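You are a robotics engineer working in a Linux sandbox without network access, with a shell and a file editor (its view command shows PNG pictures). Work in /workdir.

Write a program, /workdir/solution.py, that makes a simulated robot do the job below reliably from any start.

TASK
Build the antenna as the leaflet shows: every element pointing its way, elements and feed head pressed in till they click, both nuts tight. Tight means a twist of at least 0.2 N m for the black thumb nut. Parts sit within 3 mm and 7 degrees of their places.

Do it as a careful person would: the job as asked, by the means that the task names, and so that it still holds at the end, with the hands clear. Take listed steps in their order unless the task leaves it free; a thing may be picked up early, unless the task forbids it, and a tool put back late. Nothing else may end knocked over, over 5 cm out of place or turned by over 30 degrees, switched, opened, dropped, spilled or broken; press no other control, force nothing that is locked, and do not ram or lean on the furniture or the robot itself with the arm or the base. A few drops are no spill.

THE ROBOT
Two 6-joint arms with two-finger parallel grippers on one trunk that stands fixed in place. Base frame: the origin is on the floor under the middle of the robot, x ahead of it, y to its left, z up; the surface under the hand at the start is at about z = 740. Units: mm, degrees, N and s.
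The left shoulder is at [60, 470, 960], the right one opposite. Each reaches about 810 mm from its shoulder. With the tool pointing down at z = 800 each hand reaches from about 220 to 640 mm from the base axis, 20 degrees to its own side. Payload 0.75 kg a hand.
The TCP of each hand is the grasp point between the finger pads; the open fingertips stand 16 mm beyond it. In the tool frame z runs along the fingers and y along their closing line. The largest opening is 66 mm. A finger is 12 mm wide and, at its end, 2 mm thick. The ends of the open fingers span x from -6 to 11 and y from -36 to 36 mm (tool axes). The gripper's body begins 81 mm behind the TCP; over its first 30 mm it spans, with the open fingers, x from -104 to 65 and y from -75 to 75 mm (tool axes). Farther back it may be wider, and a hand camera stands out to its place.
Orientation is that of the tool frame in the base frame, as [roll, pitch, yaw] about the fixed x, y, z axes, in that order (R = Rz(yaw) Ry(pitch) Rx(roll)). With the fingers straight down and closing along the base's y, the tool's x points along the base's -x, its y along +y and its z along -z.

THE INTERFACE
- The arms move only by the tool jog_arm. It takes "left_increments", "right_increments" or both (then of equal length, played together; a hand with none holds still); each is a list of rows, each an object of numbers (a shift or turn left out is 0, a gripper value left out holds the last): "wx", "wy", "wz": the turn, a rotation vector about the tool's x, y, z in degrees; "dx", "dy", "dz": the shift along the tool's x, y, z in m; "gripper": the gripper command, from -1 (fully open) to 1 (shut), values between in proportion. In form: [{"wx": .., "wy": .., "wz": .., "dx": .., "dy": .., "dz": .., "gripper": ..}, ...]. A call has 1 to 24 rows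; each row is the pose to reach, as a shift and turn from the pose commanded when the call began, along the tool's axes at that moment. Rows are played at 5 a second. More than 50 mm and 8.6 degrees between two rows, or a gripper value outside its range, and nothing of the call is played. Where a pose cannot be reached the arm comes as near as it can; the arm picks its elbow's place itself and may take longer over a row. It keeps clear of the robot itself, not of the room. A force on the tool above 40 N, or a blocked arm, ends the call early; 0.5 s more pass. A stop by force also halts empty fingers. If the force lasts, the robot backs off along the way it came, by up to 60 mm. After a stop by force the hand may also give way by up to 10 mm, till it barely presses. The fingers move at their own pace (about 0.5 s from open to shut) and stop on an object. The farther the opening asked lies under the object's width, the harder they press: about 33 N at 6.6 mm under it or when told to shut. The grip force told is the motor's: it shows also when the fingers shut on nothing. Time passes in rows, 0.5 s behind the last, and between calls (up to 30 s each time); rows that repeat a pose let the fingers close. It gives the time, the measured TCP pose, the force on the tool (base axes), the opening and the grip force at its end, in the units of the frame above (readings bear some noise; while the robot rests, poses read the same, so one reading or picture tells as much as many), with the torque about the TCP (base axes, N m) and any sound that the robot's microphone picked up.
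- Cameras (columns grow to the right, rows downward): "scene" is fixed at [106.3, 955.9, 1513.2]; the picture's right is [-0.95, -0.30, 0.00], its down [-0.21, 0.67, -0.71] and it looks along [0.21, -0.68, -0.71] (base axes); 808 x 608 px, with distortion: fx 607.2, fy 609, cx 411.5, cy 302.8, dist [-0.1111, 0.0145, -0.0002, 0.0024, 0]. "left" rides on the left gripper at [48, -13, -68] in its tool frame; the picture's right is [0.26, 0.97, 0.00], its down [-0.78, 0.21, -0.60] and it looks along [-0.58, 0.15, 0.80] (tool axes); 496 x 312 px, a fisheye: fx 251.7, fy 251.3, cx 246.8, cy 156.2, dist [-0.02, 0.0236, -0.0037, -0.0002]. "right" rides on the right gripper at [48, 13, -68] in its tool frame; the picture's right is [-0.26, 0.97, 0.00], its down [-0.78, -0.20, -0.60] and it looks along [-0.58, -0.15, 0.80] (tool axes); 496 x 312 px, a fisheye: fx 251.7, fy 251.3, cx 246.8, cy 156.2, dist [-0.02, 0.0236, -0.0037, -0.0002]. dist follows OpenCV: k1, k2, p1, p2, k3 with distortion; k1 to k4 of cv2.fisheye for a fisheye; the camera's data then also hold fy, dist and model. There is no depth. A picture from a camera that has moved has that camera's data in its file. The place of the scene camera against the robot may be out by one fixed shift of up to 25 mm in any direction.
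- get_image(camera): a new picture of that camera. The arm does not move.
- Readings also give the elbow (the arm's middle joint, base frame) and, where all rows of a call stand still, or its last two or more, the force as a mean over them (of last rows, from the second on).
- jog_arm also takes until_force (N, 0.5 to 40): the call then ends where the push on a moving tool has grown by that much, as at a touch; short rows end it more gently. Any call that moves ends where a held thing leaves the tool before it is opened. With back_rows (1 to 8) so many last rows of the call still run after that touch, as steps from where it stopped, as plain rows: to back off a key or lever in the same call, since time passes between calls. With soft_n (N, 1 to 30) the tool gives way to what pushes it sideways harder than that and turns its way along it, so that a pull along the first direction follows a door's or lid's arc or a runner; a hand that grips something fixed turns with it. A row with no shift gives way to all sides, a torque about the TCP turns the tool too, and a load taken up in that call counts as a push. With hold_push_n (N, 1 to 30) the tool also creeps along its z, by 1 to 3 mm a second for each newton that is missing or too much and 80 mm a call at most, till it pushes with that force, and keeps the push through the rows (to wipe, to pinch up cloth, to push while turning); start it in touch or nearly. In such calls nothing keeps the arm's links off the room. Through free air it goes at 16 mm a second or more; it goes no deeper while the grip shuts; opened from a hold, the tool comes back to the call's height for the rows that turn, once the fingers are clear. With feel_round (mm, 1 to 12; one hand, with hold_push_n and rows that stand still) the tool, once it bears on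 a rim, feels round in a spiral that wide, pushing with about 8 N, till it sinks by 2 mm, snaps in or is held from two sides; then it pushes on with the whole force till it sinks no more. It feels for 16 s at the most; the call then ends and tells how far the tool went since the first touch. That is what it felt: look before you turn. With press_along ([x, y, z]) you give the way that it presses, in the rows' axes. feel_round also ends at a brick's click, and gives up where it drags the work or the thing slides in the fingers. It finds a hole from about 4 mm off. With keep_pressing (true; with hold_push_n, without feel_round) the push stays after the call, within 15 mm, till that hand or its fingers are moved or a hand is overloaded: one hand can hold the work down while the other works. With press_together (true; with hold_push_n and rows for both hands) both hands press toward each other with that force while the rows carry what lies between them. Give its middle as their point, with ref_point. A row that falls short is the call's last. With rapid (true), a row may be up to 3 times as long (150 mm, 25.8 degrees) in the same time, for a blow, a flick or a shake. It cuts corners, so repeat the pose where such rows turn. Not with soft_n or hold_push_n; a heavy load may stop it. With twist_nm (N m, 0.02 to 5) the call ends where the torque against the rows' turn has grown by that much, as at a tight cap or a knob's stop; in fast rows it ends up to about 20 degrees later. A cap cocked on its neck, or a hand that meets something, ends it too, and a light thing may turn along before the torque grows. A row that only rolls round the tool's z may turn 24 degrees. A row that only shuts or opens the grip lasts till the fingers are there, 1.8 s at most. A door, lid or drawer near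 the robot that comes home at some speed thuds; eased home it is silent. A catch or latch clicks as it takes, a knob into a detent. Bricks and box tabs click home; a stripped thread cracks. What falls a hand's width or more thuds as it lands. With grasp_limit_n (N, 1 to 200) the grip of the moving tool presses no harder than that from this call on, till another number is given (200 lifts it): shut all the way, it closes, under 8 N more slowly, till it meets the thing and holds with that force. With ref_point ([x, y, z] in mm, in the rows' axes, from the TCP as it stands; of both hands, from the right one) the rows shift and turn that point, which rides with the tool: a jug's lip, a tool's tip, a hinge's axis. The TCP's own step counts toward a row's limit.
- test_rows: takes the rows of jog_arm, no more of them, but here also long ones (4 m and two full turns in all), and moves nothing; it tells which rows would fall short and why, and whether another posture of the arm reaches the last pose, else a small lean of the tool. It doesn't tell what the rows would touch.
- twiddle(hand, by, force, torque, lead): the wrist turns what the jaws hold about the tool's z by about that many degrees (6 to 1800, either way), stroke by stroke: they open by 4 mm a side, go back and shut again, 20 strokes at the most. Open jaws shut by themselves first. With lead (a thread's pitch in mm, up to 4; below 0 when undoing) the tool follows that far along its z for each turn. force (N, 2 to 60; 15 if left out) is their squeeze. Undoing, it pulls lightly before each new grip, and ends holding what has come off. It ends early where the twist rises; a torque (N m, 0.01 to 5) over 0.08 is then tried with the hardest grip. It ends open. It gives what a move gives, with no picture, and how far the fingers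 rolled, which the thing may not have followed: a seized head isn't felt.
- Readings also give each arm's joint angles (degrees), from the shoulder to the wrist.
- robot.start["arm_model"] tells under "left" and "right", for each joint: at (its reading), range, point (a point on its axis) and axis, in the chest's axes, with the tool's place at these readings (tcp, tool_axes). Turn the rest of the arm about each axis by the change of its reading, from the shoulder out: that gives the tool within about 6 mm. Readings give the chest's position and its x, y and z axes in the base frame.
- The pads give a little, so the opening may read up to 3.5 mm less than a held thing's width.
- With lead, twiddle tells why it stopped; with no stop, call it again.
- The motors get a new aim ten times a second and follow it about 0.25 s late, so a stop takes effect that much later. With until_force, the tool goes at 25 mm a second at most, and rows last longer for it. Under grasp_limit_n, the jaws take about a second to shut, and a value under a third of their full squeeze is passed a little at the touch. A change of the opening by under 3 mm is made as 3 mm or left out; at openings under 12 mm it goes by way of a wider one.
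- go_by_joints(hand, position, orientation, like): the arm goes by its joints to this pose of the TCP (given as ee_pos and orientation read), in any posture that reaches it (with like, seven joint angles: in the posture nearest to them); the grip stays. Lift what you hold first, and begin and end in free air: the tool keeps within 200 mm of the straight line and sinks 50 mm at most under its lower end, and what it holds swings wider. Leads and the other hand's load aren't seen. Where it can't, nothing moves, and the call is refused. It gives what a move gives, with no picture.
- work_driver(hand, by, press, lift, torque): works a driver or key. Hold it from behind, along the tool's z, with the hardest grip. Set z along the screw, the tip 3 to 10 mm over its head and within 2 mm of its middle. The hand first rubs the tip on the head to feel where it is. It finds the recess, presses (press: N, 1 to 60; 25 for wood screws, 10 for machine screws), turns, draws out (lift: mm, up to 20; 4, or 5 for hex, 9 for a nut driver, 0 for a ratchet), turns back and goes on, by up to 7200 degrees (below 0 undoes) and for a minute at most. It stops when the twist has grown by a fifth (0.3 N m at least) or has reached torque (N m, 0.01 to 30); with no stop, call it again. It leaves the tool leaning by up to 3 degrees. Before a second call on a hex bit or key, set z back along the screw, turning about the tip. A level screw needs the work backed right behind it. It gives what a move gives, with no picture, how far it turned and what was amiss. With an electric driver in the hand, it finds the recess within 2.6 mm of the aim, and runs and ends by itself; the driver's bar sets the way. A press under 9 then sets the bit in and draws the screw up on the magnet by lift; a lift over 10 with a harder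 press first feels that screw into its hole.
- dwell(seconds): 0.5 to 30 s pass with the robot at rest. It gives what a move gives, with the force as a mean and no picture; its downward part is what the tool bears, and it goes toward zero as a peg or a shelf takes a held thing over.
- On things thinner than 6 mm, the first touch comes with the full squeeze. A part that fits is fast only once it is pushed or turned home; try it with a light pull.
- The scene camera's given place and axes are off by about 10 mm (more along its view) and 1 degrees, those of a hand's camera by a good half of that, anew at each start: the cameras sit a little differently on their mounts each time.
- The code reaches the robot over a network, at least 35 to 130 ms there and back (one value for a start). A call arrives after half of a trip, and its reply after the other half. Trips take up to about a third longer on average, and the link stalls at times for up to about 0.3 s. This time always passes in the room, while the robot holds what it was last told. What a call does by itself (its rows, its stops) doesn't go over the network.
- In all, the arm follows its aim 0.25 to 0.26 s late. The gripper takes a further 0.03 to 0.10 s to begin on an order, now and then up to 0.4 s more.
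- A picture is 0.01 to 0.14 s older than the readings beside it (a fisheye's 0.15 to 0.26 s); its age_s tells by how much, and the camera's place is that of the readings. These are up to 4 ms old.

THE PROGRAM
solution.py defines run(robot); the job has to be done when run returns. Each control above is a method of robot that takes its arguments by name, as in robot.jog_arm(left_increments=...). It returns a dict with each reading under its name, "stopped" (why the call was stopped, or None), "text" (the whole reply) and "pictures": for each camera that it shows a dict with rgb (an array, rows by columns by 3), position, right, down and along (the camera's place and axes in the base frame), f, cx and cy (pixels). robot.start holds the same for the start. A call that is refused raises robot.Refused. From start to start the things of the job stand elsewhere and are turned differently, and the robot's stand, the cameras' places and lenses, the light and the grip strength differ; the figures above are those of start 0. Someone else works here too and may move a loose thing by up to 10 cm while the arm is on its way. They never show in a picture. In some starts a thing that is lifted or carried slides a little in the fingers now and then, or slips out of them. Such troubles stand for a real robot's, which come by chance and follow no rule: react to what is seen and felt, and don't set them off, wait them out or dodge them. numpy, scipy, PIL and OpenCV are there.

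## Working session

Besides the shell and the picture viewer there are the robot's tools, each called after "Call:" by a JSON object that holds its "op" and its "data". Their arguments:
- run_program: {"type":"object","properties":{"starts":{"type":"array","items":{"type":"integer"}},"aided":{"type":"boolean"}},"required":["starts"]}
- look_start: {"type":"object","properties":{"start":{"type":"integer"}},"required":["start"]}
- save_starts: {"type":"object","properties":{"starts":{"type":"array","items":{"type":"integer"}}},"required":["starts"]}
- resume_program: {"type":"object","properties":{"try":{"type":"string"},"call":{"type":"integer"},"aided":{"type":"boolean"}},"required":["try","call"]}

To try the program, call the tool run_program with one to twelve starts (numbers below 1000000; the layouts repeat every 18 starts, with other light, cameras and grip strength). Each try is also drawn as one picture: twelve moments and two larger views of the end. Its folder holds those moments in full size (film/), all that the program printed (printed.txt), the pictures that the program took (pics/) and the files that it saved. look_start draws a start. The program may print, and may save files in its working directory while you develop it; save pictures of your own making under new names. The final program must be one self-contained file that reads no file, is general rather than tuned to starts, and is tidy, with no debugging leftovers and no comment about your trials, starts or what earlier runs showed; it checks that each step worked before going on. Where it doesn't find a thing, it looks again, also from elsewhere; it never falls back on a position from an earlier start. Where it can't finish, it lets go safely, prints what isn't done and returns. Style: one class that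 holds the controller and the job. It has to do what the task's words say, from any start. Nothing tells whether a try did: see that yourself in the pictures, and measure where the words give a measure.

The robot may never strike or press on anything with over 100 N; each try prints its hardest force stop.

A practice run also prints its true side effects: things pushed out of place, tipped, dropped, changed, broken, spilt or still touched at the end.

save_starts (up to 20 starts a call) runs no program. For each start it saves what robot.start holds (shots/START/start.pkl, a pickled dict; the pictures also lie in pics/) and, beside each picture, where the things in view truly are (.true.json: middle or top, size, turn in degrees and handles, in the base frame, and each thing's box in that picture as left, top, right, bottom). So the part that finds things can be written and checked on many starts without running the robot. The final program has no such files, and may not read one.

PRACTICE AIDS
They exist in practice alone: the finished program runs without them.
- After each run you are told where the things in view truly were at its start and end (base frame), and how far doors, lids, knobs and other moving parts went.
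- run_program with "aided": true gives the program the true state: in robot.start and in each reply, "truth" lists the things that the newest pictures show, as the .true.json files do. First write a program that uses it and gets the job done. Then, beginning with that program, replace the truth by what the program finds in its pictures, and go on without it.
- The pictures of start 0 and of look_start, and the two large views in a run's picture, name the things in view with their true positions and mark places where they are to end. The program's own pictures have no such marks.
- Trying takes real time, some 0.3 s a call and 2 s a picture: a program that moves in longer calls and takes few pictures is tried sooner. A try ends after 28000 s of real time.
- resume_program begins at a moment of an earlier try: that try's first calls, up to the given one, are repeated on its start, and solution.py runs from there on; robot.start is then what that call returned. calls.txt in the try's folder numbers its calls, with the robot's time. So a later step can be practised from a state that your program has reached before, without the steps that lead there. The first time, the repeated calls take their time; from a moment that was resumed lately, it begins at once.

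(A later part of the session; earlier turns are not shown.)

```bash
cd /workdir; cat src/l_job.py
```

```text
    # ------------------------------------------------------------ the job

    def leaflet_steps(self):
        """What goes where, in the leaflet's order. The rods point to either side in turn, the upper ones against the lower."""
        def add(kind, paint, base, place, skill):
            part = next(thing for thing in self.things if (thing.kind, thing.paint) == (kind, paint)
                        and all(step.part is not thing for step in steps))
            steps.append(Record(number=len(steps), kind=kind, paint=paint, base=base, place=place, skill=skill, part=part,
                                thing=None, begun=False, done=False, proud=THREAD * (kind == 'nut')))
            return part

        def add_elements(base, first):
            for index, (colour, place) in enumerate(zip(COLOURS, SOCKETS)):
                add('element', colour, base, move(0, -place, 8) @ turn('z', first + 180 * index), 'plug_in')

        steps = []
        add_elements(self.boom, 0)
        add('spacer', 'brass', self.boom, move(0, 0, 10), 'slip_on')
        add('spacer', 'white', self.boom, move(0, -FAR_STUD, 10), 'slip_on')
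        upper = add('upper boom', 'many', self.boom, move(0, 0, 40), 'slip_on')
        for stud in (0, FAR_STUD):
            add('nut', 'black', upper, move(0, -stud, NUT_HEIGHT / 2), 'slip_on')
        add_elements(upper, 180)
        add('feed head', 'white', upper, move(0, -FEED_SOCKET, 11), 'plug_in')
        return steps

    def foresee(self, step, whole=True):
        """What it will cost to mount a step's part, or just to pick it up, once the steps before are done."""
        thing, poses = step.part, [thing.pose for thing in self.things]
        if thing.pose is None:
            return HOPELESS
        for earlier in self.steps[:step.number]:
            earlier.part.pose = earlier.base.pose @ earlier.place
        cost = self.route(thing, step.base.pose @ step.place @ thing.same).cost if whole else self.reach_cost(thing)
        for other, pose in zip(self.things, poses):
            other.pose = pose
        return cost

    def allot(self):
        """Of two like parts, gives the earlier step the one that would be harder to get at later on."""
        for early, late in itertools.combinations(self.steps, 2):
            if (early.kind, early.paint) == (late.kind, late.paint):
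                costs = []
                for _ in range(2):
                    costs.append(sum(min(self.foresee(step), 45) for step in (early, late)))
                    early.part, late.part = late.part, early.part
                if costs[1] < costs[0]:
                    early.part, late.part = late.part, early.part

    def make_way(self, step):
        """Brings a step's part within reach, and lays it elsewhere if the growing antenna would bar the way to it."""
        thing = step.part
        if thing.pose is None:
            self.search(thing)
        for _ in range(3):
            if self.reach_cost(thing) < 40 or not self.poke(thing):
                break
        if self.holder(thing) or self.foresee(step, False) > self.reach_cost(thing) + 2.5:
            self.relocate(thing, lambda: self.foresee(step), HOPELESS if self.holder(thing) else self.foresee(step) - 2)

    def choose(self, step):
        """The part for a step: the one in hand or at the place, else a known one, for choice the one allotted to the step.
        Both of two like parts are sought first, as a lost one may be at the place."""
        things = [thing for thing in self.things if thing.loose and (thing.kind, thing.paint) == (step.kind, step.paint)]
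        for thing in things:
            if thing.pose is None and not any(map(self.holder, things)):
                self.manage(self.search, thing)
        things = [thing for thing in things if thing.pose is not None]
        if not things:
            raise RuntimeError(f'there is no {step.paint} {step.kind} at hand')
        return min(things, key=lambda thing: (not self.holder(thing), self.offset(self.target(step), thing)[0] > 12,
                                              thing is not step.part))

    @staticmethod
    def target(step):
        """Where a step's part is to be when the hand lets go of it."""
        return move(z=step.proud) @ step.base.pose @ step.place

    def mount(self, step):
        """Sets a step's part in its place, unless an earlier try has left it there, and looks whether it is there."""
        thing, goal, step.begun, views = self.choose(step), step.base.pose @ step.place, True, []
        far, turned = gap(self.target(step) @ thing.same, thing.pose)
        there = ((far < 3.5) & (turned < 14)).any() and (self.snapped or step.skill == 'slip_on')
        if self.holder(thing) or not there:
            arm, twisted = self.fetch(thing, goal @ thing.same)
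            getattr(self, step.skill)(arm, step, inv(goal) @ twisted)
            views.append(self.look(arm))
        self.inspect(thing, self.target(step), views)
        thing.loose, step.thing = False, thing

    def carry_out(self, step):
        if step.thing is None or step.thing.loose:
            self.mount(step)
        if step.kind == 'nut':
            self.tighten(step)
        step.done = True

    def inspect(self, thing, goal, views):
        """Checks by sight that a part sits at its place; from more sides if the views at hand leave doubt."""
        for yaw in (0, 70, -70):
            if yaw or not views:
                views = views + self.look_at(self.arms, apply(goal, thing.shape.middle), 200, turn('z', yaw) @ DOWN, thing)
            result = fit(views, thing.shape, goal, [1, 1, 1, 1, 1, 1], self.screens(thing), (4, 2, 1.5))
            if result.count > 12 and result.score > (.45 if yaw else .55):
                thing.pose = result.pose if thing.kind == 'upper boom' else goal
                return
        self.lose(thing)
        raise RuntimeError(f'the {thing.paint} {thing.kind} is not at its place')

    def recover(self):
        """Draws both hands clear after a mishap, and sees to it that the next try goes another way."""
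        if self.tried:
            self.shun(*self.tried, 3)
        self.tried = None
        for arm in self.arms:
            self.manage(self.check_load, arm)
            if arm.load and self.snapped:
                self.manage(self.release, arm)
        for arm in sorted(self.arms, key=lambda arm: arm.load is not None):
            if not arm.parked and self.room(arm, arm.pose, self.surroundings(arm)) < 10:
                if arm.load:
                    self.manage(self.lift_out, arm)
                else:
                    self.manage(self.line, arm, arm.pose @ move(z=-STANDOFF), min(OPEN, arm.opening + 4))

    @staticmethod
    def manage(action, *arguments):
        """Tells whether an action went well; if not, prints why."""
        try:
            action(*arguments)
            return True
        except (RuntimeError, ValueError) as trouble:
            print(trouble)
            return False

    def attempt(self, action, *arguments, tries=12):
        for _ in range(tries):
            if self.manage(action, *arguments):
                return True
            self.recover()
        return False

    def stand_down(self):
        """Lays down what a hand still holds, and takes both hands away."""
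        self.attempt(self.empty_hands, tries=3)
        for arm in self.arms:
            self.attempt(self.park, arm, tries=3)

    def build(self):
        if self.attempt(self.survey, tries=2):
            self.allot()
            for step in self.steps:
                self.attempt(self.make_way, step, tries=3)
            for step in self.steps:
                if not self.attempt(self.carry_out, step):
                    break
        self.stand_down()
        undone = [f'{step.paint} {step.kind}' for step in self.steps if not step.done]
        print('Not done: ' + ', '.join(undone) if undone else 'The antenna is built.')


def run(robot):
    Antenna(robot).build()
```

```bash
cd /workdir; cat src/i_look.py
```

```text
    # ------------------------------------------------------------ looking

    def screens(self, *apart):
        """The known things, as what may hide others."""
        return [(thing.shape, thing.pose, .5) for thing in self.things if thing.pose is not None and thing not in apart]

    def pose_view(self, view):
        """Gives a view its camera's place and its finger mask, by the present calibration."""
        arm = self.arms[view.side < 0]
        view.pose = grip_pose(arm.side, view.readings, arm.errors) @ to_pose(arm.errors[9:]) @ arm.mount
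        if arm.gain is not None:
            if view.opening not in arm.masks:
                arm.masks[view.opening] = finger_mask(view, arm.mount, view.opening)
            view.gain, view.mask = arm.gain, arm.masks[view.opening]
        return view

    def look(self, arm):
        self.read(self.robot.dwell(seconds=.5))
        view = make_view(self.robot.get_image(camera=arm.name)['pictures'][arm.name])
        view.side, view.readings, view.opening = arm.side, arm.readings, round(arm.opening)
        return self.pose_view(view)

    def vantage(self, arm, target, reach, like, *apart):
        """A pose of the hand, turned much as like is, from which its camera sees a point at that reach; and its cost."""
        yaw, pitch, roll, stretch = (axis.ravel() for axis in np.meshgrid(
            (0, -20, 20, -45, 45, -90, 90, -135, 135, 180), (0, -15, 15, -30, 30), (0, -15, 15, -30, 30), (1, 1.25, 1.6)))
        aims = apply(arm.mount, np.outer(reach * stretch, unit(np.array([0, -.3, 1]))))
        poses = move(*target) @ turn('y', pitch) @ turn('x', roll) @ turn('z', yaw) @ placed(like, 0) @ move(*-aims.T)
        costs = abs(yaw) / 40 + np.hypot(pitch, roll) / 15 + 8 * (stretch - 1) + strain(arm.side, poses)
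        points = self.surroundings(arm, hands=False)
        screens = [(shape, inv(pose)) for shape, pose, _ in self.screens(arm.load, *apart)]

        def trouble(index):
            eye = apply(poses[index], arm.mount[:3, 3])
            hidden = any(entry(shape, apply(local, eye), apply(local, [target]))[0] < .93 for shape, local in screens)
            return crowding(self.room(arm, poses[index], points), 14, 16) + 3 * hidden
        cost, index = cheapest(costs, trouble, 150)
        return cost, None if index is None else poses[index]

    def look_at(self, arms, target, reach, like, *apart):
        """A view of a point by whichever of the arms has the best one, in a list that is empty if none has any."""
        options = [(*self.vantage(arm, target, reach, like, *apart), arm) for arm in arms]
        _, pose, arm = min(options, key=lambda option: option[0] + 3 * (option[2].load is not None) + option[2].parked)
        if pose is None:
            return []
        self.park(self.other(arm))
        self.travel(arm, pose, None if arm.load else OPEN)
        return [self.look(arm)]

    def sight_boom(self, view):
        """Finds the lower boom in a view and takes that into the calibration."""
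        arm, boom = self.arms[view.side < 0], self.boom
        reach = 40 if not arm.sightings else 24 if len(arm.sightings) < 4 else 12
        swing = slide(self.pose_view(view), boom.shape, boom.pose, reach)[1]
        result = fit([view], boom.shape, view.pose @ swing @ inv(view.pose) @ boom.pose, [10, 10, 10, 3, 3, 3],
                     reaches=(7, 5, 3, 2, 1.5))
        if result.score > .45 and result.count > 110:
            root = np.linalg.cholesky(result.knowledge + 1e-6 * np.eye(6)).T
            arm.sightings.append((view.readings, inv(view.pose) @ result.pose, root))
            boom.pose = calibrate(self.arms, boom.pose)

    def seat_camera(self, arm, views):
        """Finds how a camera sits on its hand, from what stays the same in its views: the open fingers."""
        still = Record(**vars(views[0]))
        still.image, still.gain = (np.median([getattr(view, name) for view in views], 0).astype(np.float32)
                                   for name in ('image', 'gain'))
        still.pose = arm.mount
        mount, score = find_mount(still, arm.opening)
        if score > .6:
            arm.mount, arm.gain, arm.masks = mount, still.gain, {}
        return score > .6

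    def find_lower_boom(self):
        """Looks along the bench from above until the views agree on where the colour bands of the lower boom show.
        Its stand is toward the back, while the upper boom, which looks much the same, may lie before it."""
        left, views, finds = self.arms[0], [], []
        for x, y, yaw in ((380, 200, 0), (450, 330, 0), (450, 180, 0), (380, 360, 0), (420, 80, 20), (420, 460, 0), (300, 260, -20)):
            self.travel(left, move(x, y, TABLE + 250) @ turn('z', yaw) @ DOWN, OPEN)
            views.append(self.look(left))
            pose, bands = band_pose(views[-1:], BOOM_TOP, lambda poses: poses[:, 1, 1] > .95)
            finds.append((max(0, bands + min(0, pose[0, 3] - 420) / 8), pose))
            support = [own / 10 + sum(score for score, other in finds if gap(pose, other)[0] < 70) for own, pose in finds]
            if len(views) > 2 and max(support) > 9:
                self.boom.pose = finds[np.argmax(support)][1]
                return views
        raise RuntimeError('the lower boom is not to be seen')

    def calibrate_arms(self):
        """Shows the lower boom to each hand's camera from several sides, and learns how arms and cameras are off."""
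        for arm in self.arms:
            arm.errors, arm.sightings = USUAL_ERRORS, []
        self.park(self.arms[1])
        views = self.find_lower_boom()
        slants = ((0, 0, 0, 250), (0, 15, 25, 200), (70, 0, -15, 210), (165, 25, 0, 240), (-65, -10, 0, 210), (-15, -30, 0, 200),
                  (0, -10, -30, 200))
        for arm, places in zip(self.arms, ((150, 230, 200, 150, 70, 110, 60), (250, 270, 240, 260, 290, 230, 280))):
            for attempt in range(3):
                for place, (yaw, pitch, roll, reach) in zip(places, slants):
                    like = turn('y', pitch) @ turn('x', roll * arm.side * -1) @ turn('z', yaw * arm.side + 20 * attempt) @ DOWN
                    views += self.look_at([arm], apply(self.boom.pose, (0, -place, 0)), reach + 25, like)
                own = [view for view in views if view.side == arm.side]
                arm.sightings = []
                if self.seat_camera(arm, own):
                    for view in own:
                        self.sight_boom(view)
                if len(arm.sightings) >= 5:
                    break
            else:
                raise RuntimeError(f'the {arm.name} camera does not make out the lower boom')
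        return views

    def stations(self, yaw=0.):
        """Views that cover the bench, one after the other."""
        for row, y in enumerate(np.linspace(BENCH[1][1] - 90, BENCH[1][0] + 90, 7)):
            for x in (-150, 90)[::1 if row % 2 else -1]:
                target = apply(self.boom.pose, (x, y, FLOOR))
                yield from self.look_at(self.arms, target, 320, turn('z', yaw) @ DOWN)

    def find_fixtures(self, views):
        """Finds the leaflet, the racks, the trays and the like, to keep clear of them."""
        self.add('stand', stand(), 'white', self.boom.pose)
        self.add('base plate', base_plate(), 'black', self.boom.pose)
        screens, area = self.screens(), BENCH + self.boom.pose[:2, 3:]
        board = leaflet()
        plan = plan_view(views, [(area[0, 1] - 160, area[0, 1] + 40), area[1]], TABLE, screens)
        guess = outline_poses(plan, board, np.arange(-15, 15, .5), 1)[0]
        near = nearest_views(views, apply(guess, (20, 0, 30)), [], 6)
        self.add('leaflet', board, 'many', fit(near, board, guess, [8, 8, .1, .1, 10, 2], screens, (8, 5, 3, 2)).pose)
        self.detect(views, [True])
        screens, upper = self.screens(), next(thing for thing in self.things if thing.kind == 'upper boom')
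        plans = {height: plan_view(views, area, TABLE + height, screens) for height in (8, 20)}
        for kind, (shape, paint, height, count) in fixtures().items():
            guesses = outline_poses(plans[8 if height < 10 else 20], shape, np.arange(-45, 45, 2.), count + 5)
            if kind == 'rest' and upper.pose is not None:
                guesses += [frame(apply(upper.pose, upper.shape.middle + [0, y, 0]), (0, 0, 1), np.cross(upper.pose[:3, 1], (0, 0, 1)))
                            for y in range(-60, 61, 8)]
            finds, top = [], shape.cloud[shape.cloud[:, 2] > -.1]
            for guess in guesses:
                near = nearest_views(views, guess[:3, 3], [], 5)
                result = fit(near, shape, placed(guess, (*guess[:2, 3], TABLE + height)), [4, 4, 1, .3, .3, 3], screens)
                shares = paint_share(near, apply(result.pose, top), paint, screens)
                finds += [result] * int(result.score > .3 and (shares > .6).sum() > (shares < .2).sum())
            taken = []
            for result in sorted(finds, key=merit, reverse=True):
                if len(taken) < count and self.vacant(apply(result.pose, top[::20]), taken).all():
                    taken.append(self.add(kind, shape, paint, result.pose))

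    def vacant(self, points, others=None):
        """Which points lie over the bench, before the leaflet and outside some things (all known ones unless told)."""
        flat = points.reshape(-1, 3)
        local = apply(inv(self.boom.pose), flat)[:, :2]
        free = ((local > np.array(BENCH)[:, 0]) & (local < np.array(BENCH)[:, 1])).all(1)
        for thing in self.things:
            if thing.kind == 'leaflet':
                local = apply(inv(thing.pose), flat)
                free &= (local[:, 0] < 0) | (abs(local[:, 1]) > 220)
            elif thing.pose is not None and free.any() and (others is None or thing in others):
                free[free] = distance(thing.shape, apply(inv(thing.pose), flat[free])) > 3
        return free.reshape(points.shape[:-1])

    def candidates(self, views, thing, highest):
        """Fits of a part at all the places in the views where it might be."""
        def masks(*paints):
            return [(other.shape, other.pose, 1.5) for other in self.things
                    if other.pose is not None and (other.paint in paints or other.kind == 'element')]
        screens = self.screens()
        if thing.kind == 'upper boom':
            pose = band_pose(views, TABLE + 25, lambda poses: self.vacant(apply(poses, thing.shape.middle + [0, 0, 8])),
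                             masks('many'))[0]
            near = nearest_views(views, apply(pose, thing.shape.middle), [], 6)
            return [best_fit(near, thing.shape, pose @ thing.alike, [6, 6, 6, 3, 8, 3], screens, 6)]
        points = meeting_points(views, thing.paint, masks('many', thing.paint), self.vacant, highest)
        if thing.paint == 'white':
            points += meeting_points(views, 'bright white', masks('many'), self.vacant, highest)
            points += [apply(other.pose, (0, 0, 11)) for other in self.things if other.kind == 'holder']
        if thing.last_seen is not None:
            points += [self.target(step)[:3, 3] for step in self.steps if step.begun and not step.done and step.kind == thing.kind]
        return [find_part(views, thing, point, screens) for index, point in enumerate(points)
                if all(norm(point - earlier) > 4 for earlier in points[:index])]

    def missing(self):
        return [thing for thing in self.things if thing.pose is None]

    def detect(self, views, sizes=(True, False), highest=62):
        """Looks in the views for the parts whose places are not known. The large one and the best fits are dealt out first."""
        for large in sizes:
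            sorts = {(thing.kind, thing.paint): thing for thing in self.missing() if (thing.kind == 'upper boom') == large}
            finds = [(result, sort) for sort, thing in sorts.items() for result in self.candidates(views, thing, highest)]
            for result, sort in sorted(finds, key=lambda find: -find[0].score * find[0].count / (find[0].count + 10)):
                thing = next((thing for thing in self.missing() if (thing.kind, thing.paint) == sort), None)
                needed = .42 if result.pose[2, 3] < TABLE + 45 else .55
                if thing and result.score > needed and result.count > 20 and self.vacant(apply(result.pose, (7, 0, 0))):
                    near = nearest_views(views, apply(result.pose, thing.shape.middle), [], 5)
                    screens = screens_before(near, apply(result.pose, thing.shape.cloud), self.screens())
                    thing.pose = self.resting_fit(near, thing, result.pose, screens).pose

    def bedded(self, thing, pose, near=6):
        """A part's pose, set down onto what the part lies on if that is near."""
        points = apply(pose, thing.shape.cloud)
        drop = points[:, 2].min() - TABLE
        if thing.kind == 'upper boom' and drop > 4:     # its rest hardly shows under it
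            drop -= 8
        for other in self.things:
            if other.kind in ('tray', 'rest', 'rack', 'holder', 'base plate'):
                top = headroom(other.shape, other.pose) + TABLE + np.ptp(other.shape.corners[:, 2])
                over = distance(other.shape, apply(inv(other.pose), points * [1, 1, 0] + [0, 0, top - 2])) < -1
                drop = (points[over, 2] - top).min(initial=drop)
        return move(z=-drop) @ pose if abs(drop) < near else pose

    def resting_fit(self, views, thing, rough, screens):
        """Refines a pose of a part that lies on something: flat on a face, unless the views clearly say otherwise."""
        size, middle = np.ptp(thing.shape.corners, axis=0), apply(rough, thing.shape.middle)
        along = rough[:3, size.argmax()] * (size.max() > 50)
        faces = np.vstack([rough[:3, :3].T, -rough[:3, :3].T])
        swing = np.cross(faces[faces[:, 2].argmax()], unit([0, 0, 1] - along * along[2]))
        flat = placed(to_pose(np.r_[0, 0, 0, unit(swing) * np.degrees(np.arcsin(norm(swing)))]), middle) @ move(*-middle) @ rough
        about = frame(middle, (0, 0, 1), along + [1e-3, 0, 0])
        flat, free = (fit(views, thing.shape, self.bedded(thing, pose), [4, 4, 1, *tilts, 6], screens, (4, 2, 1.5), pose, about)
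                      for pose, tilts in ((flat, (.3, 3 if along.any() else .3)), (rough, (4, 4))))
        return clearly_best(flat, free)

    def survey(self):
        views, more = self.calibrate_arms(), list(self.stations())
        for view in more:
            self.sight_boom(view)
        views = [self.pose_view(view) for view in views + more]
        self.read(self.reply)
        if all(thing.kind != 'leaflet' for thing in self.things):
            self.find_fixtures(views)
        self.detect(views)
        for yaw in (70, -70):
            if self.missing():
                views += self.stations(yaw)
                self.detect(views)

    @staticmethod
    def lose(thing):
        if thing.pose is not None:
            thing.last_seen, thing.pose = apply(thing.pose, thing.shape.middle), None

    def revise(self, views):
        """Forgets the places of those loose parts that the views speak against."""
        for thing in self.things:
            if thing.loose and thing.pose is not None and not self.holder(thing):
                screens = self.screens(thing)
                near = nearest_views(views, apply(thing.pose, thing.shape.middle), screens, 3)
                result = fit(near, thing.shape, thing.pose, [2] * 6, screens, (4, 2, 1.5))
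                if result.count > 40 and result.score < .3:
                    self.lose(thing)

    def search(self, thing, views=()):
        """Looks for a part: in the views at hand, round the place where it was, and then all over the bench."""
        def more_views():
            for yaw, pitch, roll in ((0, 0, 0), (20, -20, 20), (-60, 10, -20), (170, 15, 10)) * (thing.last_seen is not None):
                like = turn('y', pitch) @ turn('x', roll) @ turn('z', yaw) @ DOWN
                yield self.look_at(self.arms, np.r_[thing.last_seen[:2], TABLE + 20], 300, like)
            for yaw in (0, 70, -70):
                yield list(self.stations(yaw + 30 * thing.vain_searches))
                for other in self.things:
                    if other.loose and other.paint == thing.paint and not self.holder(other):
                        self.lose(other)
        if thing.vain_searches < 2:
            views = list(views)
            for fresh in more_views():
                views += fresh
                if len(views) > 1:
                    self.revise(views)
                    self.detect(views, highest=140)
                if thing.pose is not None:
                    return
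        thing.vain_searches += 1
        raise RuntimeError(f'the {thing.paint} {thing.kind} is not to be found')

    def confirm(self, thing, views):
        """Refines the pose of a part on the bench. Tells whether it lies as was thought; if not, it is sought."""
        before = thing.pose
        screens = screens_before(views, apply(before, thing.shape.cloud), self.screens(thing))
        rough = best_fit(views, thing.shape, before @ thing.alike, [3, 3, 3, 5, 5, 5], screens, 6)
        if rough.score < .65 and thing.kind != 'upper boom':
            rough = clearly_best(rough, find_part(views, thing, before[:3, 3], self.screens(thing)))
        result = self.resting_fit(views, thing, rough.pose, screens)
        latest = fit(views[-1:], thing.shape, result.pose, [.5] * 6, screens, (1.5,))
        if result.score < .38 or (latest.count > 15 and latest.score < .25):
            self.lose(thing)
            self.search(thing, views[-1:])
            return False
        thing.pose = result.pose
        far, turned = gap(before, thing.pose)
        return far < 5 and turned < 12

    def load_screens(self, arm, view):
        return self.screens(arm.load) + [(hand_shape(arm.side, round(arm.opening)), arm.pose, .5)] * (view.side != arm.side)

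    def fit_load(self, arm, views, guesses):
        """The best fit, from some guesses, of the part in a hand, as either camera shows it."""
        shape, own = arm.load.shape, views[0].side == arm.side
        spread = [2, .5, 1.2, 1, 3, 1] if own else [2, 2, 2, 5, 4, 1]
        if own and arm.load.kind == 'element':  # seen from within its plane, the bare rod misleads as to its slope
            shape, spread[4] = Record(**{**vars(shape), 'edges': shape.edges[shape.edges[:, 19] != 2]}), .7
        screens = screens_before(views, apply(guesses, shape.cloud[::9]).reshape(-1, 3), self.load_screens(arm, views[0]))
        return max((fit(views, shape, guess, spread, screens, (8, 5, 3, 2, 1.5), about=arm.pose) for guess in guesses), key=merit)

    @staticmethod
    def seat_load(arm, pose):
        """Takes note of how a part sits in a hand, and of whether that grasp will still do to mount it."""
        thing = arm.load
        thing.pose, arm.grasp['pose'] = pose, inv(pose) @ arm.pose
        far, turned = gap(thing.grasps['pose'][thing.grasps['firm']], arm.grasp['pose'])
        arm.grasp['firm'] = arm.misses < 2 and ((far < 5.5) & (turned < 14)).any()

    def measure_load(self, arm, view):
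        """Finds how a part sits in a hand. Tells whether it sits as was thought; if not, it is examined.
        Each examination lowers what is asked of the view."""
        thing, own = arm.load, view.side == arm.side
        swing = slide(view, thing.shape, thing.pose, 14, self.load_screens(arm, view))[1]
        slid = placed(thing.pose, apply(view.pose @ swing @ inv(view.pose), thing.pose[:3, 3]))
        result = clearly_best(*(self.fit_load(arm, [view], pose[None]) for pose in (thing.pose, slid)))
        astray = max(np.divide(gap(thing.pose, result.pose), (3, 5) if own else (8, 12))) / (1 + .6 * arm.examined)
        agreed = astray < 1 and result.score > (.33 if arm.examined else .35 + .2 * astray)
        if agreed:
            self.seat_load(arm, result.pose)
        elif arm.examined < 2:
            self.examine(arm)
            return False
        return True

    def examine(self, arm):
        """Shows a held part to the other hand's camera, which looks at it from two sides: it may have slid or swung
        between the pads. If it is not made out, it is laid down to be sought."""
        thing, other, views = arm.load, self.other(arm), []
        self.park(other)
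        self.travel(arm, move(360, 50 * arm.side, TABLE + 215) @ turn('x', -30 * arm.side) @ DOWN)
        self.check_load(arm)
        for yaw in (20, -20):
            slant = turn('z', yaw * arm.side) @ turn('x', 50 * arm.side) @ DOWN
            self.travel(other, placed(slant, arm.pose[:3, 3]) @ move(*-apply(other.mount, (0, -50, 190))), OPEN)
            views.append(self.look(other))
        self.park(other)
        self.check_load(arm)
        result = self.find_load(arm, views)
        if result.score < .42 or result.count < 30:
            self.empty_hands()
            self.lose(thing)
            raise RuntimeError(f'the {thing.paint} {thing.kind} did not show in the {arm.name} hand')
        aside = arm.pose[:3, 1] @ (result.pose - thing.pose)[:3, 3]     # ill seen from here, and fixed by the pads
        self.seat_load(arm, move(*-arm.pose[:3, 1] * aside * (abs(aside) < 4)) @ result.pose)
        arm.examined += 1

    def find_load(self, arm, views):
        """The best fit of a held part in the other hand's views, which are first set right by the fingers that hold it."""
        thing, fingers = arm.load, make_shape([(finger_solid(side, arm.opening, (0, 53)), 'black') for side in (1, -1)])
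        seen = fit(views, fingers, arm.pose, [3, 3, 3, .3, .3, .3], [(thing.shape, thing.pose, .5)], (10, 6, 3, 2, 1.5)).pose
        for view in views:
            view.pose = arm.pose @ inv(seen) @ view.pose
        result, screens = self.fit_load(arm, views, thing.pose @ thing.alike), self.load_screens(arm, views[0])
        if result.score < .7:
            poses = slipped_poses(views, thing, arm.pose @ move(z=-4), screens)
            result = clearly_best(result, self.fit_load(arm, views, (poses[:, None] @ thing.alike).reshape(-1, 4, 4)))
        if result.score < .55 and thing.kind != 'upper boom':
            result = clearly_best(result, find_part(views, thing, result.pose[:3, 3], screens))
        poses = result.pose @ inv(thing.alike)
        unrolled = self.fit_load(arm, views, poses[gap(poses, thing.pose)[1].argmin(), None])
        return unrolled if thing.kind == 'upper boom' else clearly_best(unrolled, result)

    def site(self, view, step):
        """Where a step's place on the antenna appears to lie in a view."""
        base, goal = step.base, step.base.pose @ step.place
        result = fit([view], base.shape, base.pose, [2, 2, 1, .5, .5, .6], self.screens(base), (6, 4, 2, 1.5), about=goal)
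        return result.pose @ step.place if result.score > .35 else goal
```

```bash
cd /workdir; cat src/j_route.py src/g_plan.py
```

```text
    # ------------------------------------------------------------ choosing how to hold a part

    def nearby(self, arm, thing, places):
        """The points of the surroundings that a hand can come near when it is at work on a part at some places."""
        points, places = self.surroundings(arm, thing, hands=False), places.reshape(-1, 4, 4)[:, :3, 3]
        reach = thing.shape.radius * 2 + 260
        return points[((points > places.min(0) - reach) & (points < places.max(0) + reach)).all(1)]

    @staticmethod
    def posture_costs(arm, widths, poses):
        """What speaks against having the hand, opened for these widths, at these poses; the things around aside."""
        costs = lean(poses) / 20
        for width in np.unique(widths):
            some, opening = np.broadcast_to(widths == width, costs.shape), round(width + GAPE)
            costs[some] += brushing(headroom(hand_shape(arm.side, opening), poses[some]), .5, 3)
            for back, up, weight in ((0, 0, 1), (STANDOFF, 0, .3), (0, STANDOFF, .3)):
                some = some & np.isfinite(costs)
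                costs[some] += weight * strain(arm.side, move(z=up) @ poses[some] @ move(z=-back), opening)
        return costs

    @staticmethod
    def misfit(arm, thing, grasp):
        """The cost of a part's being in the way of the hand that is to take it by a grasp."""
        return crowding(clearance(hand_shape(arm.side, round(grasp['width'] + 5)), grasp['pose'], thing.shape.cloud, 2), -.3, 1)

    @staticmethod
    def access(arm, grasp, pose, points):
        """The cost of the tightness of the open hand's way to a grasp of a part at a pose."""
        hand, room = hand_shape(arm.side, round(grasp['width'] + GAPE)), 7.
        for back in (0, 10, 24, STANDOFF):
            room = clearance(hand, pose @ grasp['pose'] @ move(z=-back), points, room) if room > BRUSH else room
        return float(brushing(room, 1, 7))

    @staticmethod
    def roofing(thing, pose, points):
        """The cost of a part's lying under something, so that it cannot be raised straight up."""
        above = points[points[:, 2] > apply(pose, thing.shape.corners)[:, 2].max() + 5]
        return 3. * any(clearance(thing.shape, move(z=height) @ pose, above, 4) < 4 for height in range(15, 125, 18))

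    def taking(self, arm, thing, grasps):
        """The costs of picking a part up by each grasp, and a closer check of one: added cost and the open hand's stance."""
        points, ways = self.nearby(arm, thing, thing.pose), stances(thing, grasps)
        costs = ways['cost'] + self.posture_costs(arm, ways['width'], thing.pose @ ways['pose'])
        costs += self.roofing(thing, thing.pose, points)

        @functools.lru_cache(None)
        def check(index):
            cost, way = cheapest(costs[index], lambda k: self.misfit(arm, thing, ways[index, k])
                                 + self.access(arm, ways[index, k], thing.pose, points))
            return cost - costs[index].min(), ways[index, way]
        return costs.min(1), check

    def reach_cost(self, thing):
        """The cost of the easiest way to pick a part up."""
        takes = [self.taking(arm, thing, thing.grasps) for arm in self.arms]
        return min(cheapest(costs, lambda index: check(index)[0])[0] for costs, check in takes)

    def swinging(self, thing):
        """The swing of an element round its block that best eases picking it up, if there is any: the pose that it gets,
        and the track of what pushes its rod, from above and back up."""
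        start, points = thing.pose, self.nearby(self.arms[0], thing, thing.pose)
        lever, least, best = thing.shape.corners[:, 0].max() - 12, self.reach_cost(thing) - 10, None
        for angle in (-135, -105, -75, -45, 45, 75, 105, 135):
            poses = placed(turn('z', np.linspace(-np.sign(angle) * np.degrees(17 / lever), angle, 8)) @ start, start[:3, 3])
            if all(clearance(thing.shape, pose, points, 0) > -2 for pose in poses[1:]):
                thing.pose = poses[-1]
                cost = self.reach_cost(thing) + abs(angle) / 20
                if cost < least:
                    x, y, _ = apply(poses[[0, 0, *range(8), 7]], (lever, 0, 0)).T
                    track = move(x, y, TABLE + 4.5 + np.r_[50, 25, [0] * 8, 50])
                    least, best = cost, Record(thing=thing, pose=thing.pose, track=track, points=points)
        thing.pose = start
        return best

    def sweeping(self, arm, stick, grasp, swing):
        """The cost of leading the end of a held element along the track of a swing, and the hand's poses for that."""
        course, slope, roll = (axis.ravel() for axis in np.meshgrid(range(0, 360, 20), (25, 40, 55, 70), range(0, 360, 30)))
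        ways = turn('z', course) @ turn('y', slope) @ turn('x', roll) @ move(-stick.shape.corners[:, 0].max())
        paths, hand = swing.track @ ways[:, None] @ grasp['pose'], hand_shape(arm.side, round(grasp['width']))

        def trouble(index):
            return crowding(min(min(clearance(hand, pose, swing.points), headroom(hand, pose),
                                    clearance(stick.shape, move(z=8) @ pose @ inv(grasp['pose']), swing.points))
                                for pose in paths[index]), 3, 12)
        cost, index = cheapest(strain(arm.side, paths).max(1) + (70 - slope) / 15, trouble, 40)
        return cost, None if index is None else paths[index]

    def setting(self, arm, thing, grasps, goals, usable):
        """The costs of setting a part at one of the goals by each grasp, and a closer check of one: added cost and goal."""
        points, costs = self.nearby(arm, thing, goals), np.full((len(grasps), len(goals)), np.inf)
        costs[usable] = self.posture_costs(arm, grasps['width'][usable, None], goals @ grasps['pose'][usable, None])
        heights = apply(goals, thing.shape.middle)[:, 2]
        costs += .6 * (heights - heights.min())

        @functools.lru_cache(None)
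        def check(index):
            cost, goal = cheapest(costs[index], lambda k: self.access(arm, grasps[index], goals[k], points), 30)
            return cost - costs[index].min(), goal
        return costs.min(1), check

    def meeting(self, giver, thing, held, wanted, points):
        """The cost of passing a part from one grasp to another, and the part's best pose for that."""
        holds = [(giver, held), (self.other(giver), wanted)]
        hands = [hand_shape(arm.side, round(grasp['width'] + GAPE)) for arm, grasp in holds]
        giving = apply(held['pose'], hands[0].cloud)
        room = min(clearance(hands[1], wanted['pose'] @ move(z=-back), giving, 10) for back in (0, 20))
        cost = crowding(room, 3, 10) + self.misfit(holds[1][0], thing, wanted)
        if cost == np.inf:
            return cost, None
        poses, costs = meeting_poses(*[grasp['pose'] for _, grasp in holds[::giver.side]])
        for arm, grasp in holds:
            costs += strain(arm.side, poses @ grasp['pose']) + strain(arm.side, poses @ grasp['pose'] @ move(z=-STANDOFF)) / 2

        def trouble(index):
            bodies = [(thing.shape, poses[index])] + [(hand, poses[index] @ grasp['pose']) for hand, (_, grasp) in zip(hands, holds)]
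            return crowding(min(min(clearance(*body, points, 22), headroom(*body)) for body in bodies), 18, 22)
        extra, index = cheapest(costs, trouble, 40)
        return cost + extra, None if index is None else poses[index]

    def route(self, thing, goals, mounting=True):
        """The cheapest way of a part to one of the goals: its cost, its holds (arm, grasp) in turn,
        the open hand's stance for the first of them, and that goal."""
        holder, best = self.holder(thing), Record(cost=HOPELESS, holds=None)
        grasps = np.append(thing.grasps, holder.grasp) if holder else thing.grasps
        last = np.arange(len(grasps)) == len(grasps) - 1
        takes = {arm.name: (np.where(last & (arm is holder), 0, np.inf), lambda index: (0., None)) if holder
                 else self.taking(arm, thing, grasps) for arm in self.arms}
        usable = np.isfinite(np.minimum(takes['left'][0], takes['right'][0])) | (grasps['passing'] & bool(holder))
        usable = grasps['firm'] if mounting else usable
        sets = {arm.name: self.setting(arm, thing, grasps, goals, usable) for arm in self.arms}
        points = self.surroundings(self.arms[0], thing, hands=False)
        points = points[points[:, 2] > TABLE + 30]
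        for hops, first in itertools.product(range(4 if mounting else 2 if holder else 1), self.arms):
            arms = ([first, self.other(first)] * 2)[:hops + 1]
            costs = [takes[first.name][0]] + [np.where(last & bool(holder), np.inf, grasps['cost'] + 7)] * hops
            costs[-1] = costs[-1] + sets[arms[-1].name][0]
            costs[1:-1] = [np.where(grasps['passing'], cost, np.inf) for cost in costs[1:-1]]
            layers = [np.argsort(cost)[:min(500, np.isfinite(cost).sum())] for cost in costs]
            if not min(map(len, layers)):
                continue
            edges = [passing_costs(grasps['pose'][a], grasps['pose'][b]) for a, b in zip(layers, layers[1:])]

            def check_node(layer, node):
                index = layers[layer][node]
                return ((takes[first.name][1](index)[0] if layer == 0 else 0)
                        + (sets[arms[-1].name][1](index)[0] if layer == hops else 0))

            def check_edge(layer, a, b):
                return self.meeting(arms[layer], thing, grasps[layers[layer][a]], grasps[layers[layer + 1][b]], points)[0]

            cost, chain = cheapest_chain([cost[layer] for cost, layer in zip(costs, layers)], edges, check_node, check_edge, best.cost)
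            if chain:
                best = Record(cost=cost, holds=[(arm, grasps[layer[node]].copy()) for arm, layer, node in zip(arms, layers, chain)],
                              stance=takes[first.name][1](layers[0][chain[0]])[1],
                              goal=goals[sets[arms[-1].name][1](layers[-1][chain[-1]])[1]])
        return best

# ---------------------------------------------------------------- planning: room, grasps and routes from hand to hand

SHUT = 0.
STANDOFF, HOVER = 40., 4.5
HOPELESS = 70.                              # the cost from which a way is not worth trying
BRUSH = -2.5                                # the room with which a hand may brush past a thing, for want of a better way
GAPE = 9.                                   # by how much the fingers open beyond what they are to take


@functools.lru_cache(maxsize=None)
def hand_shape(side, width):
    """Fingers, rail, the housings on either side of it, and wrist; all but the fingers with a little room to spare."""
    body = [box((-20, 18), (-78, 78), (-120, -88)), box((15, 64), (-14 - 13 * side, 14 - 13 * side), (-113, -86)),
            np.vstack([box((-115, -20), (-25, 25), (-160, -106)), box((-44, -20), (-25, 25), (-99,))]),
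            box((-45, 35), (-36, 36), (-260, -120))]
    fingers = [finger_solid(k, width, FINGER) for k in (1, -1)]
    return make_shape([(corners, 'black') for corners in fingers + body], spacing=6.)


def clearance(shape, pose, points, limit=16.):
    """How far a shape at a pose keeps from the points, up to a limit."""
    local = (points - pose[:3, 3]) @ pose[:3, :3]
    local = local[((local > shape.bounds[:, 0].min(0) - limit) & (local < shape.bounds[:, 1].max(0) + limit)).all(1)]
    for planes, (low, high) in zip(shape.planes, shape.bounds):
        near = local[((local > low - limit) & (local < high + limit)).all(1)]
        limit = min(limit, (near @ planes[:, :3].T + planes[:, 3]).max(1).min(initial=limit))
        if limit < BRUSH:
            break
    return max(limit, -4.)


def headroom(shape, poses):
    """How far a shape keeps above the bench top."""
    return (poses[..., 2, :3] @ shape.corners.T).min(-1) + poses[..., 2, 3] - TABLE


def crowding(room, least, enough):
    """The cost of having so little room."""
    return np.where(room < least, np.inf, 6 * np.clip((enough - room) / (enough - least), 0, 1) ** 2)


def brushing(room, least, enough):
    """The same where less room than the least will do as a last resort, as the soft arm gives way."""
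    return crowding(np.maximum(room, least), least, enough) + 3 * crowding(room, BRUSH, least) + 8 * (room < least)


def body_room(side, poses, width):
    """How far a hand at these poses keeps from the zones round its base and shoulder that the robot will not enter."""
    finger = np.array([(0, 2, 0), (-10, 9, -21), (8, 9, -21), (-15, 17, -42), (13, 17, -42), (-28, 26, -66), (22, 28, -66)])
    finger = finger + [0, width / 2, 0]
    points = np.vstack([finger, finger * [1, -1, 1], box((-30, 22), (-70, 70), (-90, -130)),
                        box((-108, -70, 62), (0,), (-90,)), (-108, 0, -160)])
    room, near = np.full(poses.shape[:-2], 99.), (poses[..., 0, 3] < 380) & (poses[..., 2, 3] < 1000)
    x, y, z = np.moveaxis(apply(poses[near], points), -1, 0)
    room[near] = np.minimum(np.maximum(x - 176, z - 835), np.maximum(np.hypot(x - 60, y - 470 * side) - 104, z - 916)).min(-1)
    return room


def strain(side, poses, width=OPEN):
    """The cost of having the fingertips at these poses, for the nearness of the joints' limits and of the robot itself."""
    return crowding(leeway(solve_joints(side, poses @ inv(TIP))), 2, 18) + crowding(body_room(side, poses, width), 4, 26)


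def lean(poses):
    return angle_between(poses[..., :3, 2], (0, 0, -1))


def pinches(frames, width, pitches, depths, cost, firm=False, passing=False):
    """Grasps that close along the y of one of the frames. depths: how far the tips pass its origin, and what that costs.
    A firm grasp will do to mount the part, a passing one to hold it between two others."""
    rows = [(pose @ turn('y', pitch) @ turn('z', flip) @ move(z=depth), width, cost + extra + min(abs(pitch), 60) / 30,
             firm and abs(pitch) <= 45, passing and pitch % 30 == 0 and not extra)
            for pose, pitch, flip, (depth, extra) in itertools.product(frames, pitches, (0, 180), depths.items())]
    return np.array(rows, [('pose', float, (4, 4)), ('width', float), ('cost', float), ('firm', bool), ('passing', bool)])


def make_grasps(kind, shape):
    all_round, slanted = range(-180, 180, 15), range(-45, 46, 15)
    if kind == 'element':
        end = shape.corners[:, 0].max()
        sets = [pinches([DOWN], 18, all_round, {3: 0, 0: 1, -2: 3}, 0, firm=True),
                pinches([move(z=-6) @ turn('x', 90) @ DOWN], 28, all_round, {3: 0}, 5),
                pinches([turn('z', 90) @ DOWN], 18, [pitch for pitch in all_round if 30 <= pitch % 90 <= 60], {-5: 0}, 6)]
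        for along, pitch in itertools.product((21, 31, 42, 54, 70, 90, 115, end - 6), slanted):
            if along < end - 4:
                corner, frames = 4.9 * abs(np.sin(np.radians(pitch))), move(along) @ turn('x', np.arange(0, 360, 15)) @ DOWN
                depths = {(past - corner) / np.cos(np.radians(pitch)): cost for past, cost in ((8, 0), (5, .3), (3.8, 1), (2.7, 2.5))}
                sets.append(pinches(frames, 8, [pitch], depths, 1 + abs(along - 42) / 20, passing=along <= 70))
    elif kind == 'feed head':
        sides = turn('z', np.array([0, 90])) @ DOWN
        sets = [pinches(sides, 22, all_round, {4: 0, 0: 1, -3: 2}, 0, firm=True, passing=True),
                pinches(move(z=-20) @ sides, 8, all_round, {3: 0}, 2, passing=True)]
    elif kind == 'upper boom':
        sets = [pinches([move(0, -174 - off, -10) @ turn('y', roll) @ turn('z', 90) @ DOWN], 20, slanted, {6: 0, 3: 1},
                        (off / 16) ** 2, firm=roll == 0 and abs(off) < 30, passing=abs(off) < 30)
                for off in (0, -12, 12, -26, 26, -42, 42) for roll in (0, 90, 180, 270)]
    else:
        sides = move(z=1.5 * (kind == 'nut')) @ turn('z', np.arange(0, 180, 15)) @ DOWN
        ends = [sides] + [turn('x', 180) @ sides] * (kind == 'spacer')
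        width = 2 * shape.corners[:, 0].max()
        sets = [pinches(np.concatenate(ends), width, slanted, {4: 0, 1: 1, -2: 3}, 0, firm=True, passing=True),
                pinches(sides, width, (-120, -105, -90, -75, -60, 60, 75, 90, 105, 120, 150, 180, -150), {4: 0, 1: 1}, 1)]
    return np.concatenate(sets)


def stances(thing, grasps):
    """For each grasp, the ways in which the open hand may stand: square to the part, or askew, so that the pads turn it.
    A rod turns far, a block only a little, and neither while the peg stands in a hole."""
    yaws = {'element': (0, -20, 20, -40, 40, -60, 60), 'feed head': (0, -20, 20)}.get(thing.kind, (0,))
    yaw, pitch = np.array([(yaw, 0) for yaw in yaws] + [(0, 10)] * (thing.kind == 'upper boom')).T
    ways, square = np.repeat(grasps[:, None], len(yaw), 1), thing.pose @ grasps['pose'][:, None]
    ways['pose'] = inv(thing.pose) @ placed(turn('y', pitch) @ turn('z', yaw) @ square, square[..., :3, 3])
    ways['width'] = np.minimum(ways['width'] + abs(yaw) * (ways['width'] < 10) / 3 + (abs(yaw) + pitch) / 4, OPEN - GAPE)
    ways['cost'] += 7 * (abs(yaw) + pitch > 0) + abs(yaw) / 8
    ways['cost'][abs(yaw) > np.where(grasps['width'][:, None] < 10, 60, 20) * (thing.pose[2, 2] < .9)] = np.inf
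    return ways


def attitudes(kind, shape):
    """The turns of a part that leave it the same, that leave it looking nearly the same, and in which it lies at rest."""
    quarters, spins, plain = np.arange(0, 360, 90), turn('z', np.arange(0, 360, 15)), np.eye(4)[None]
    if kind == 'element':
        rolls = turn('x', quarters)
        return plain, rolls, turn('y', np.degrees(4.3 / shape.corners[:, 0].max())) @ rolls[1:]
    if kind == 'upper boom':
        rolls = move(z=-10) @ turn('y', quarters) @ move(z=10)
        return plain, rolls, rolls
    if kind == 'feed head':
        faces = np.concatenate([turn('x', quarters), turn('y', quarters[1::2])])
        return turn('z', quarters), faces, faces[1:]
    ends = turn('x', quarters[::2])
    if kind == 'nut':
        return spins, ends, ends
    return np.concatenate([spins, spins @ ends[1]]), plain, np.concatenate([ends, turn('x', 90) @ spins[::2]])


def cheapest(costs, extra, patience=400):
    """The least sum of a cost and of extra(its index), which is worked out only where it matters; and that index."""
    best = np.inf, None
    for index in np.argsort(costs)[:patience]:
        if not costs[index] < best[0] - .3:
            break
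        best = min(best, (costs[index] + extra(index), index), key=lambda pair: pair[0])
    return best


def cheapest_chain(nodes, edges, check_node, check_edge, bound, patience=1500):
    """The cheapest way through layers of nodes with matrices of edges between them. The checks give further costs."""
    checked, best = set(), (bound, None)
    for _ in range(patience):
        totals, back = nodes[0], []
        for edge, node in zip(edges, nodes[1:]):
            sums = totals[:, None] + edge
            back.append(sums.argmin(0))
            totals = sums[back[-1], np.arange(len(node))] + node
        chain = [totals.argmin()]
        total = totals[chain[0]]
        if not total < best[0] - 1:
            break
        for pointers in back[::-1]:
            chain.insert(0, pointers[chain[0]])
        for item in [*enumerate(chain), *zip(itertools.count(), chain, chain[1:])]:
            if item not in checked and total < best[0]:
                checked.add(item)
                costs, check = (nodes, check_node) if len(item) == 2 else (edges, check_edge)
                extra = check(*item)
                costs[item[0]][item[1:]] += extra
                total += extra
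        if total < best[0]:
            best = total, chain
    return best


def meeting_poses(left, right):
    """Poses of a part at which two hands with these grasps might meet in front of the robot, and their costs."""
    x, y, z, yaw, pitch, roll = (axis.ravel() for axis in np.meshgrid(
        (350, 410), (0, 70), TABLE + np.array([150, 190]), (0, -30, 30), (0, 30), (0, -25, 25)))
    down = unit(left[:3, 2] + right[:3, 2])
    across = frame((left[:3, 3] + right[:3, 3]) / 2, down, np.cross(left[:3, 2], right[:3, 2]))
    poses = move(x, y, z) @ turn('z', yaw) @ turn('y', -pitch) @ turn('x', roll) @ turn('x', 180) @ inv(across)
    return poses, (x - 350) / 200 + (z - TABLE - 150) / 40 + (abs(yaw) + pitch + abs(roll)) / 100


def passing_costs(held, wanted):
    """A first estimate of the costs of passing a part from each of some grasps to each of others."""
    angle = angle_between(held[:, None, :3, 2], wanted[:, :3, 2])
    apart = norm(held[:, None, :3, 3] - wanted[:, :3, 3], axis=-1)
    crossed = abs(held[:, :3, 1] @ wanted[:, :3, 1].T) < .3
    return np.where((angle > 65) & (angle < 150) & ((apart > 14) | crossed), abs(angle - 100) / 30, np.inf)
```

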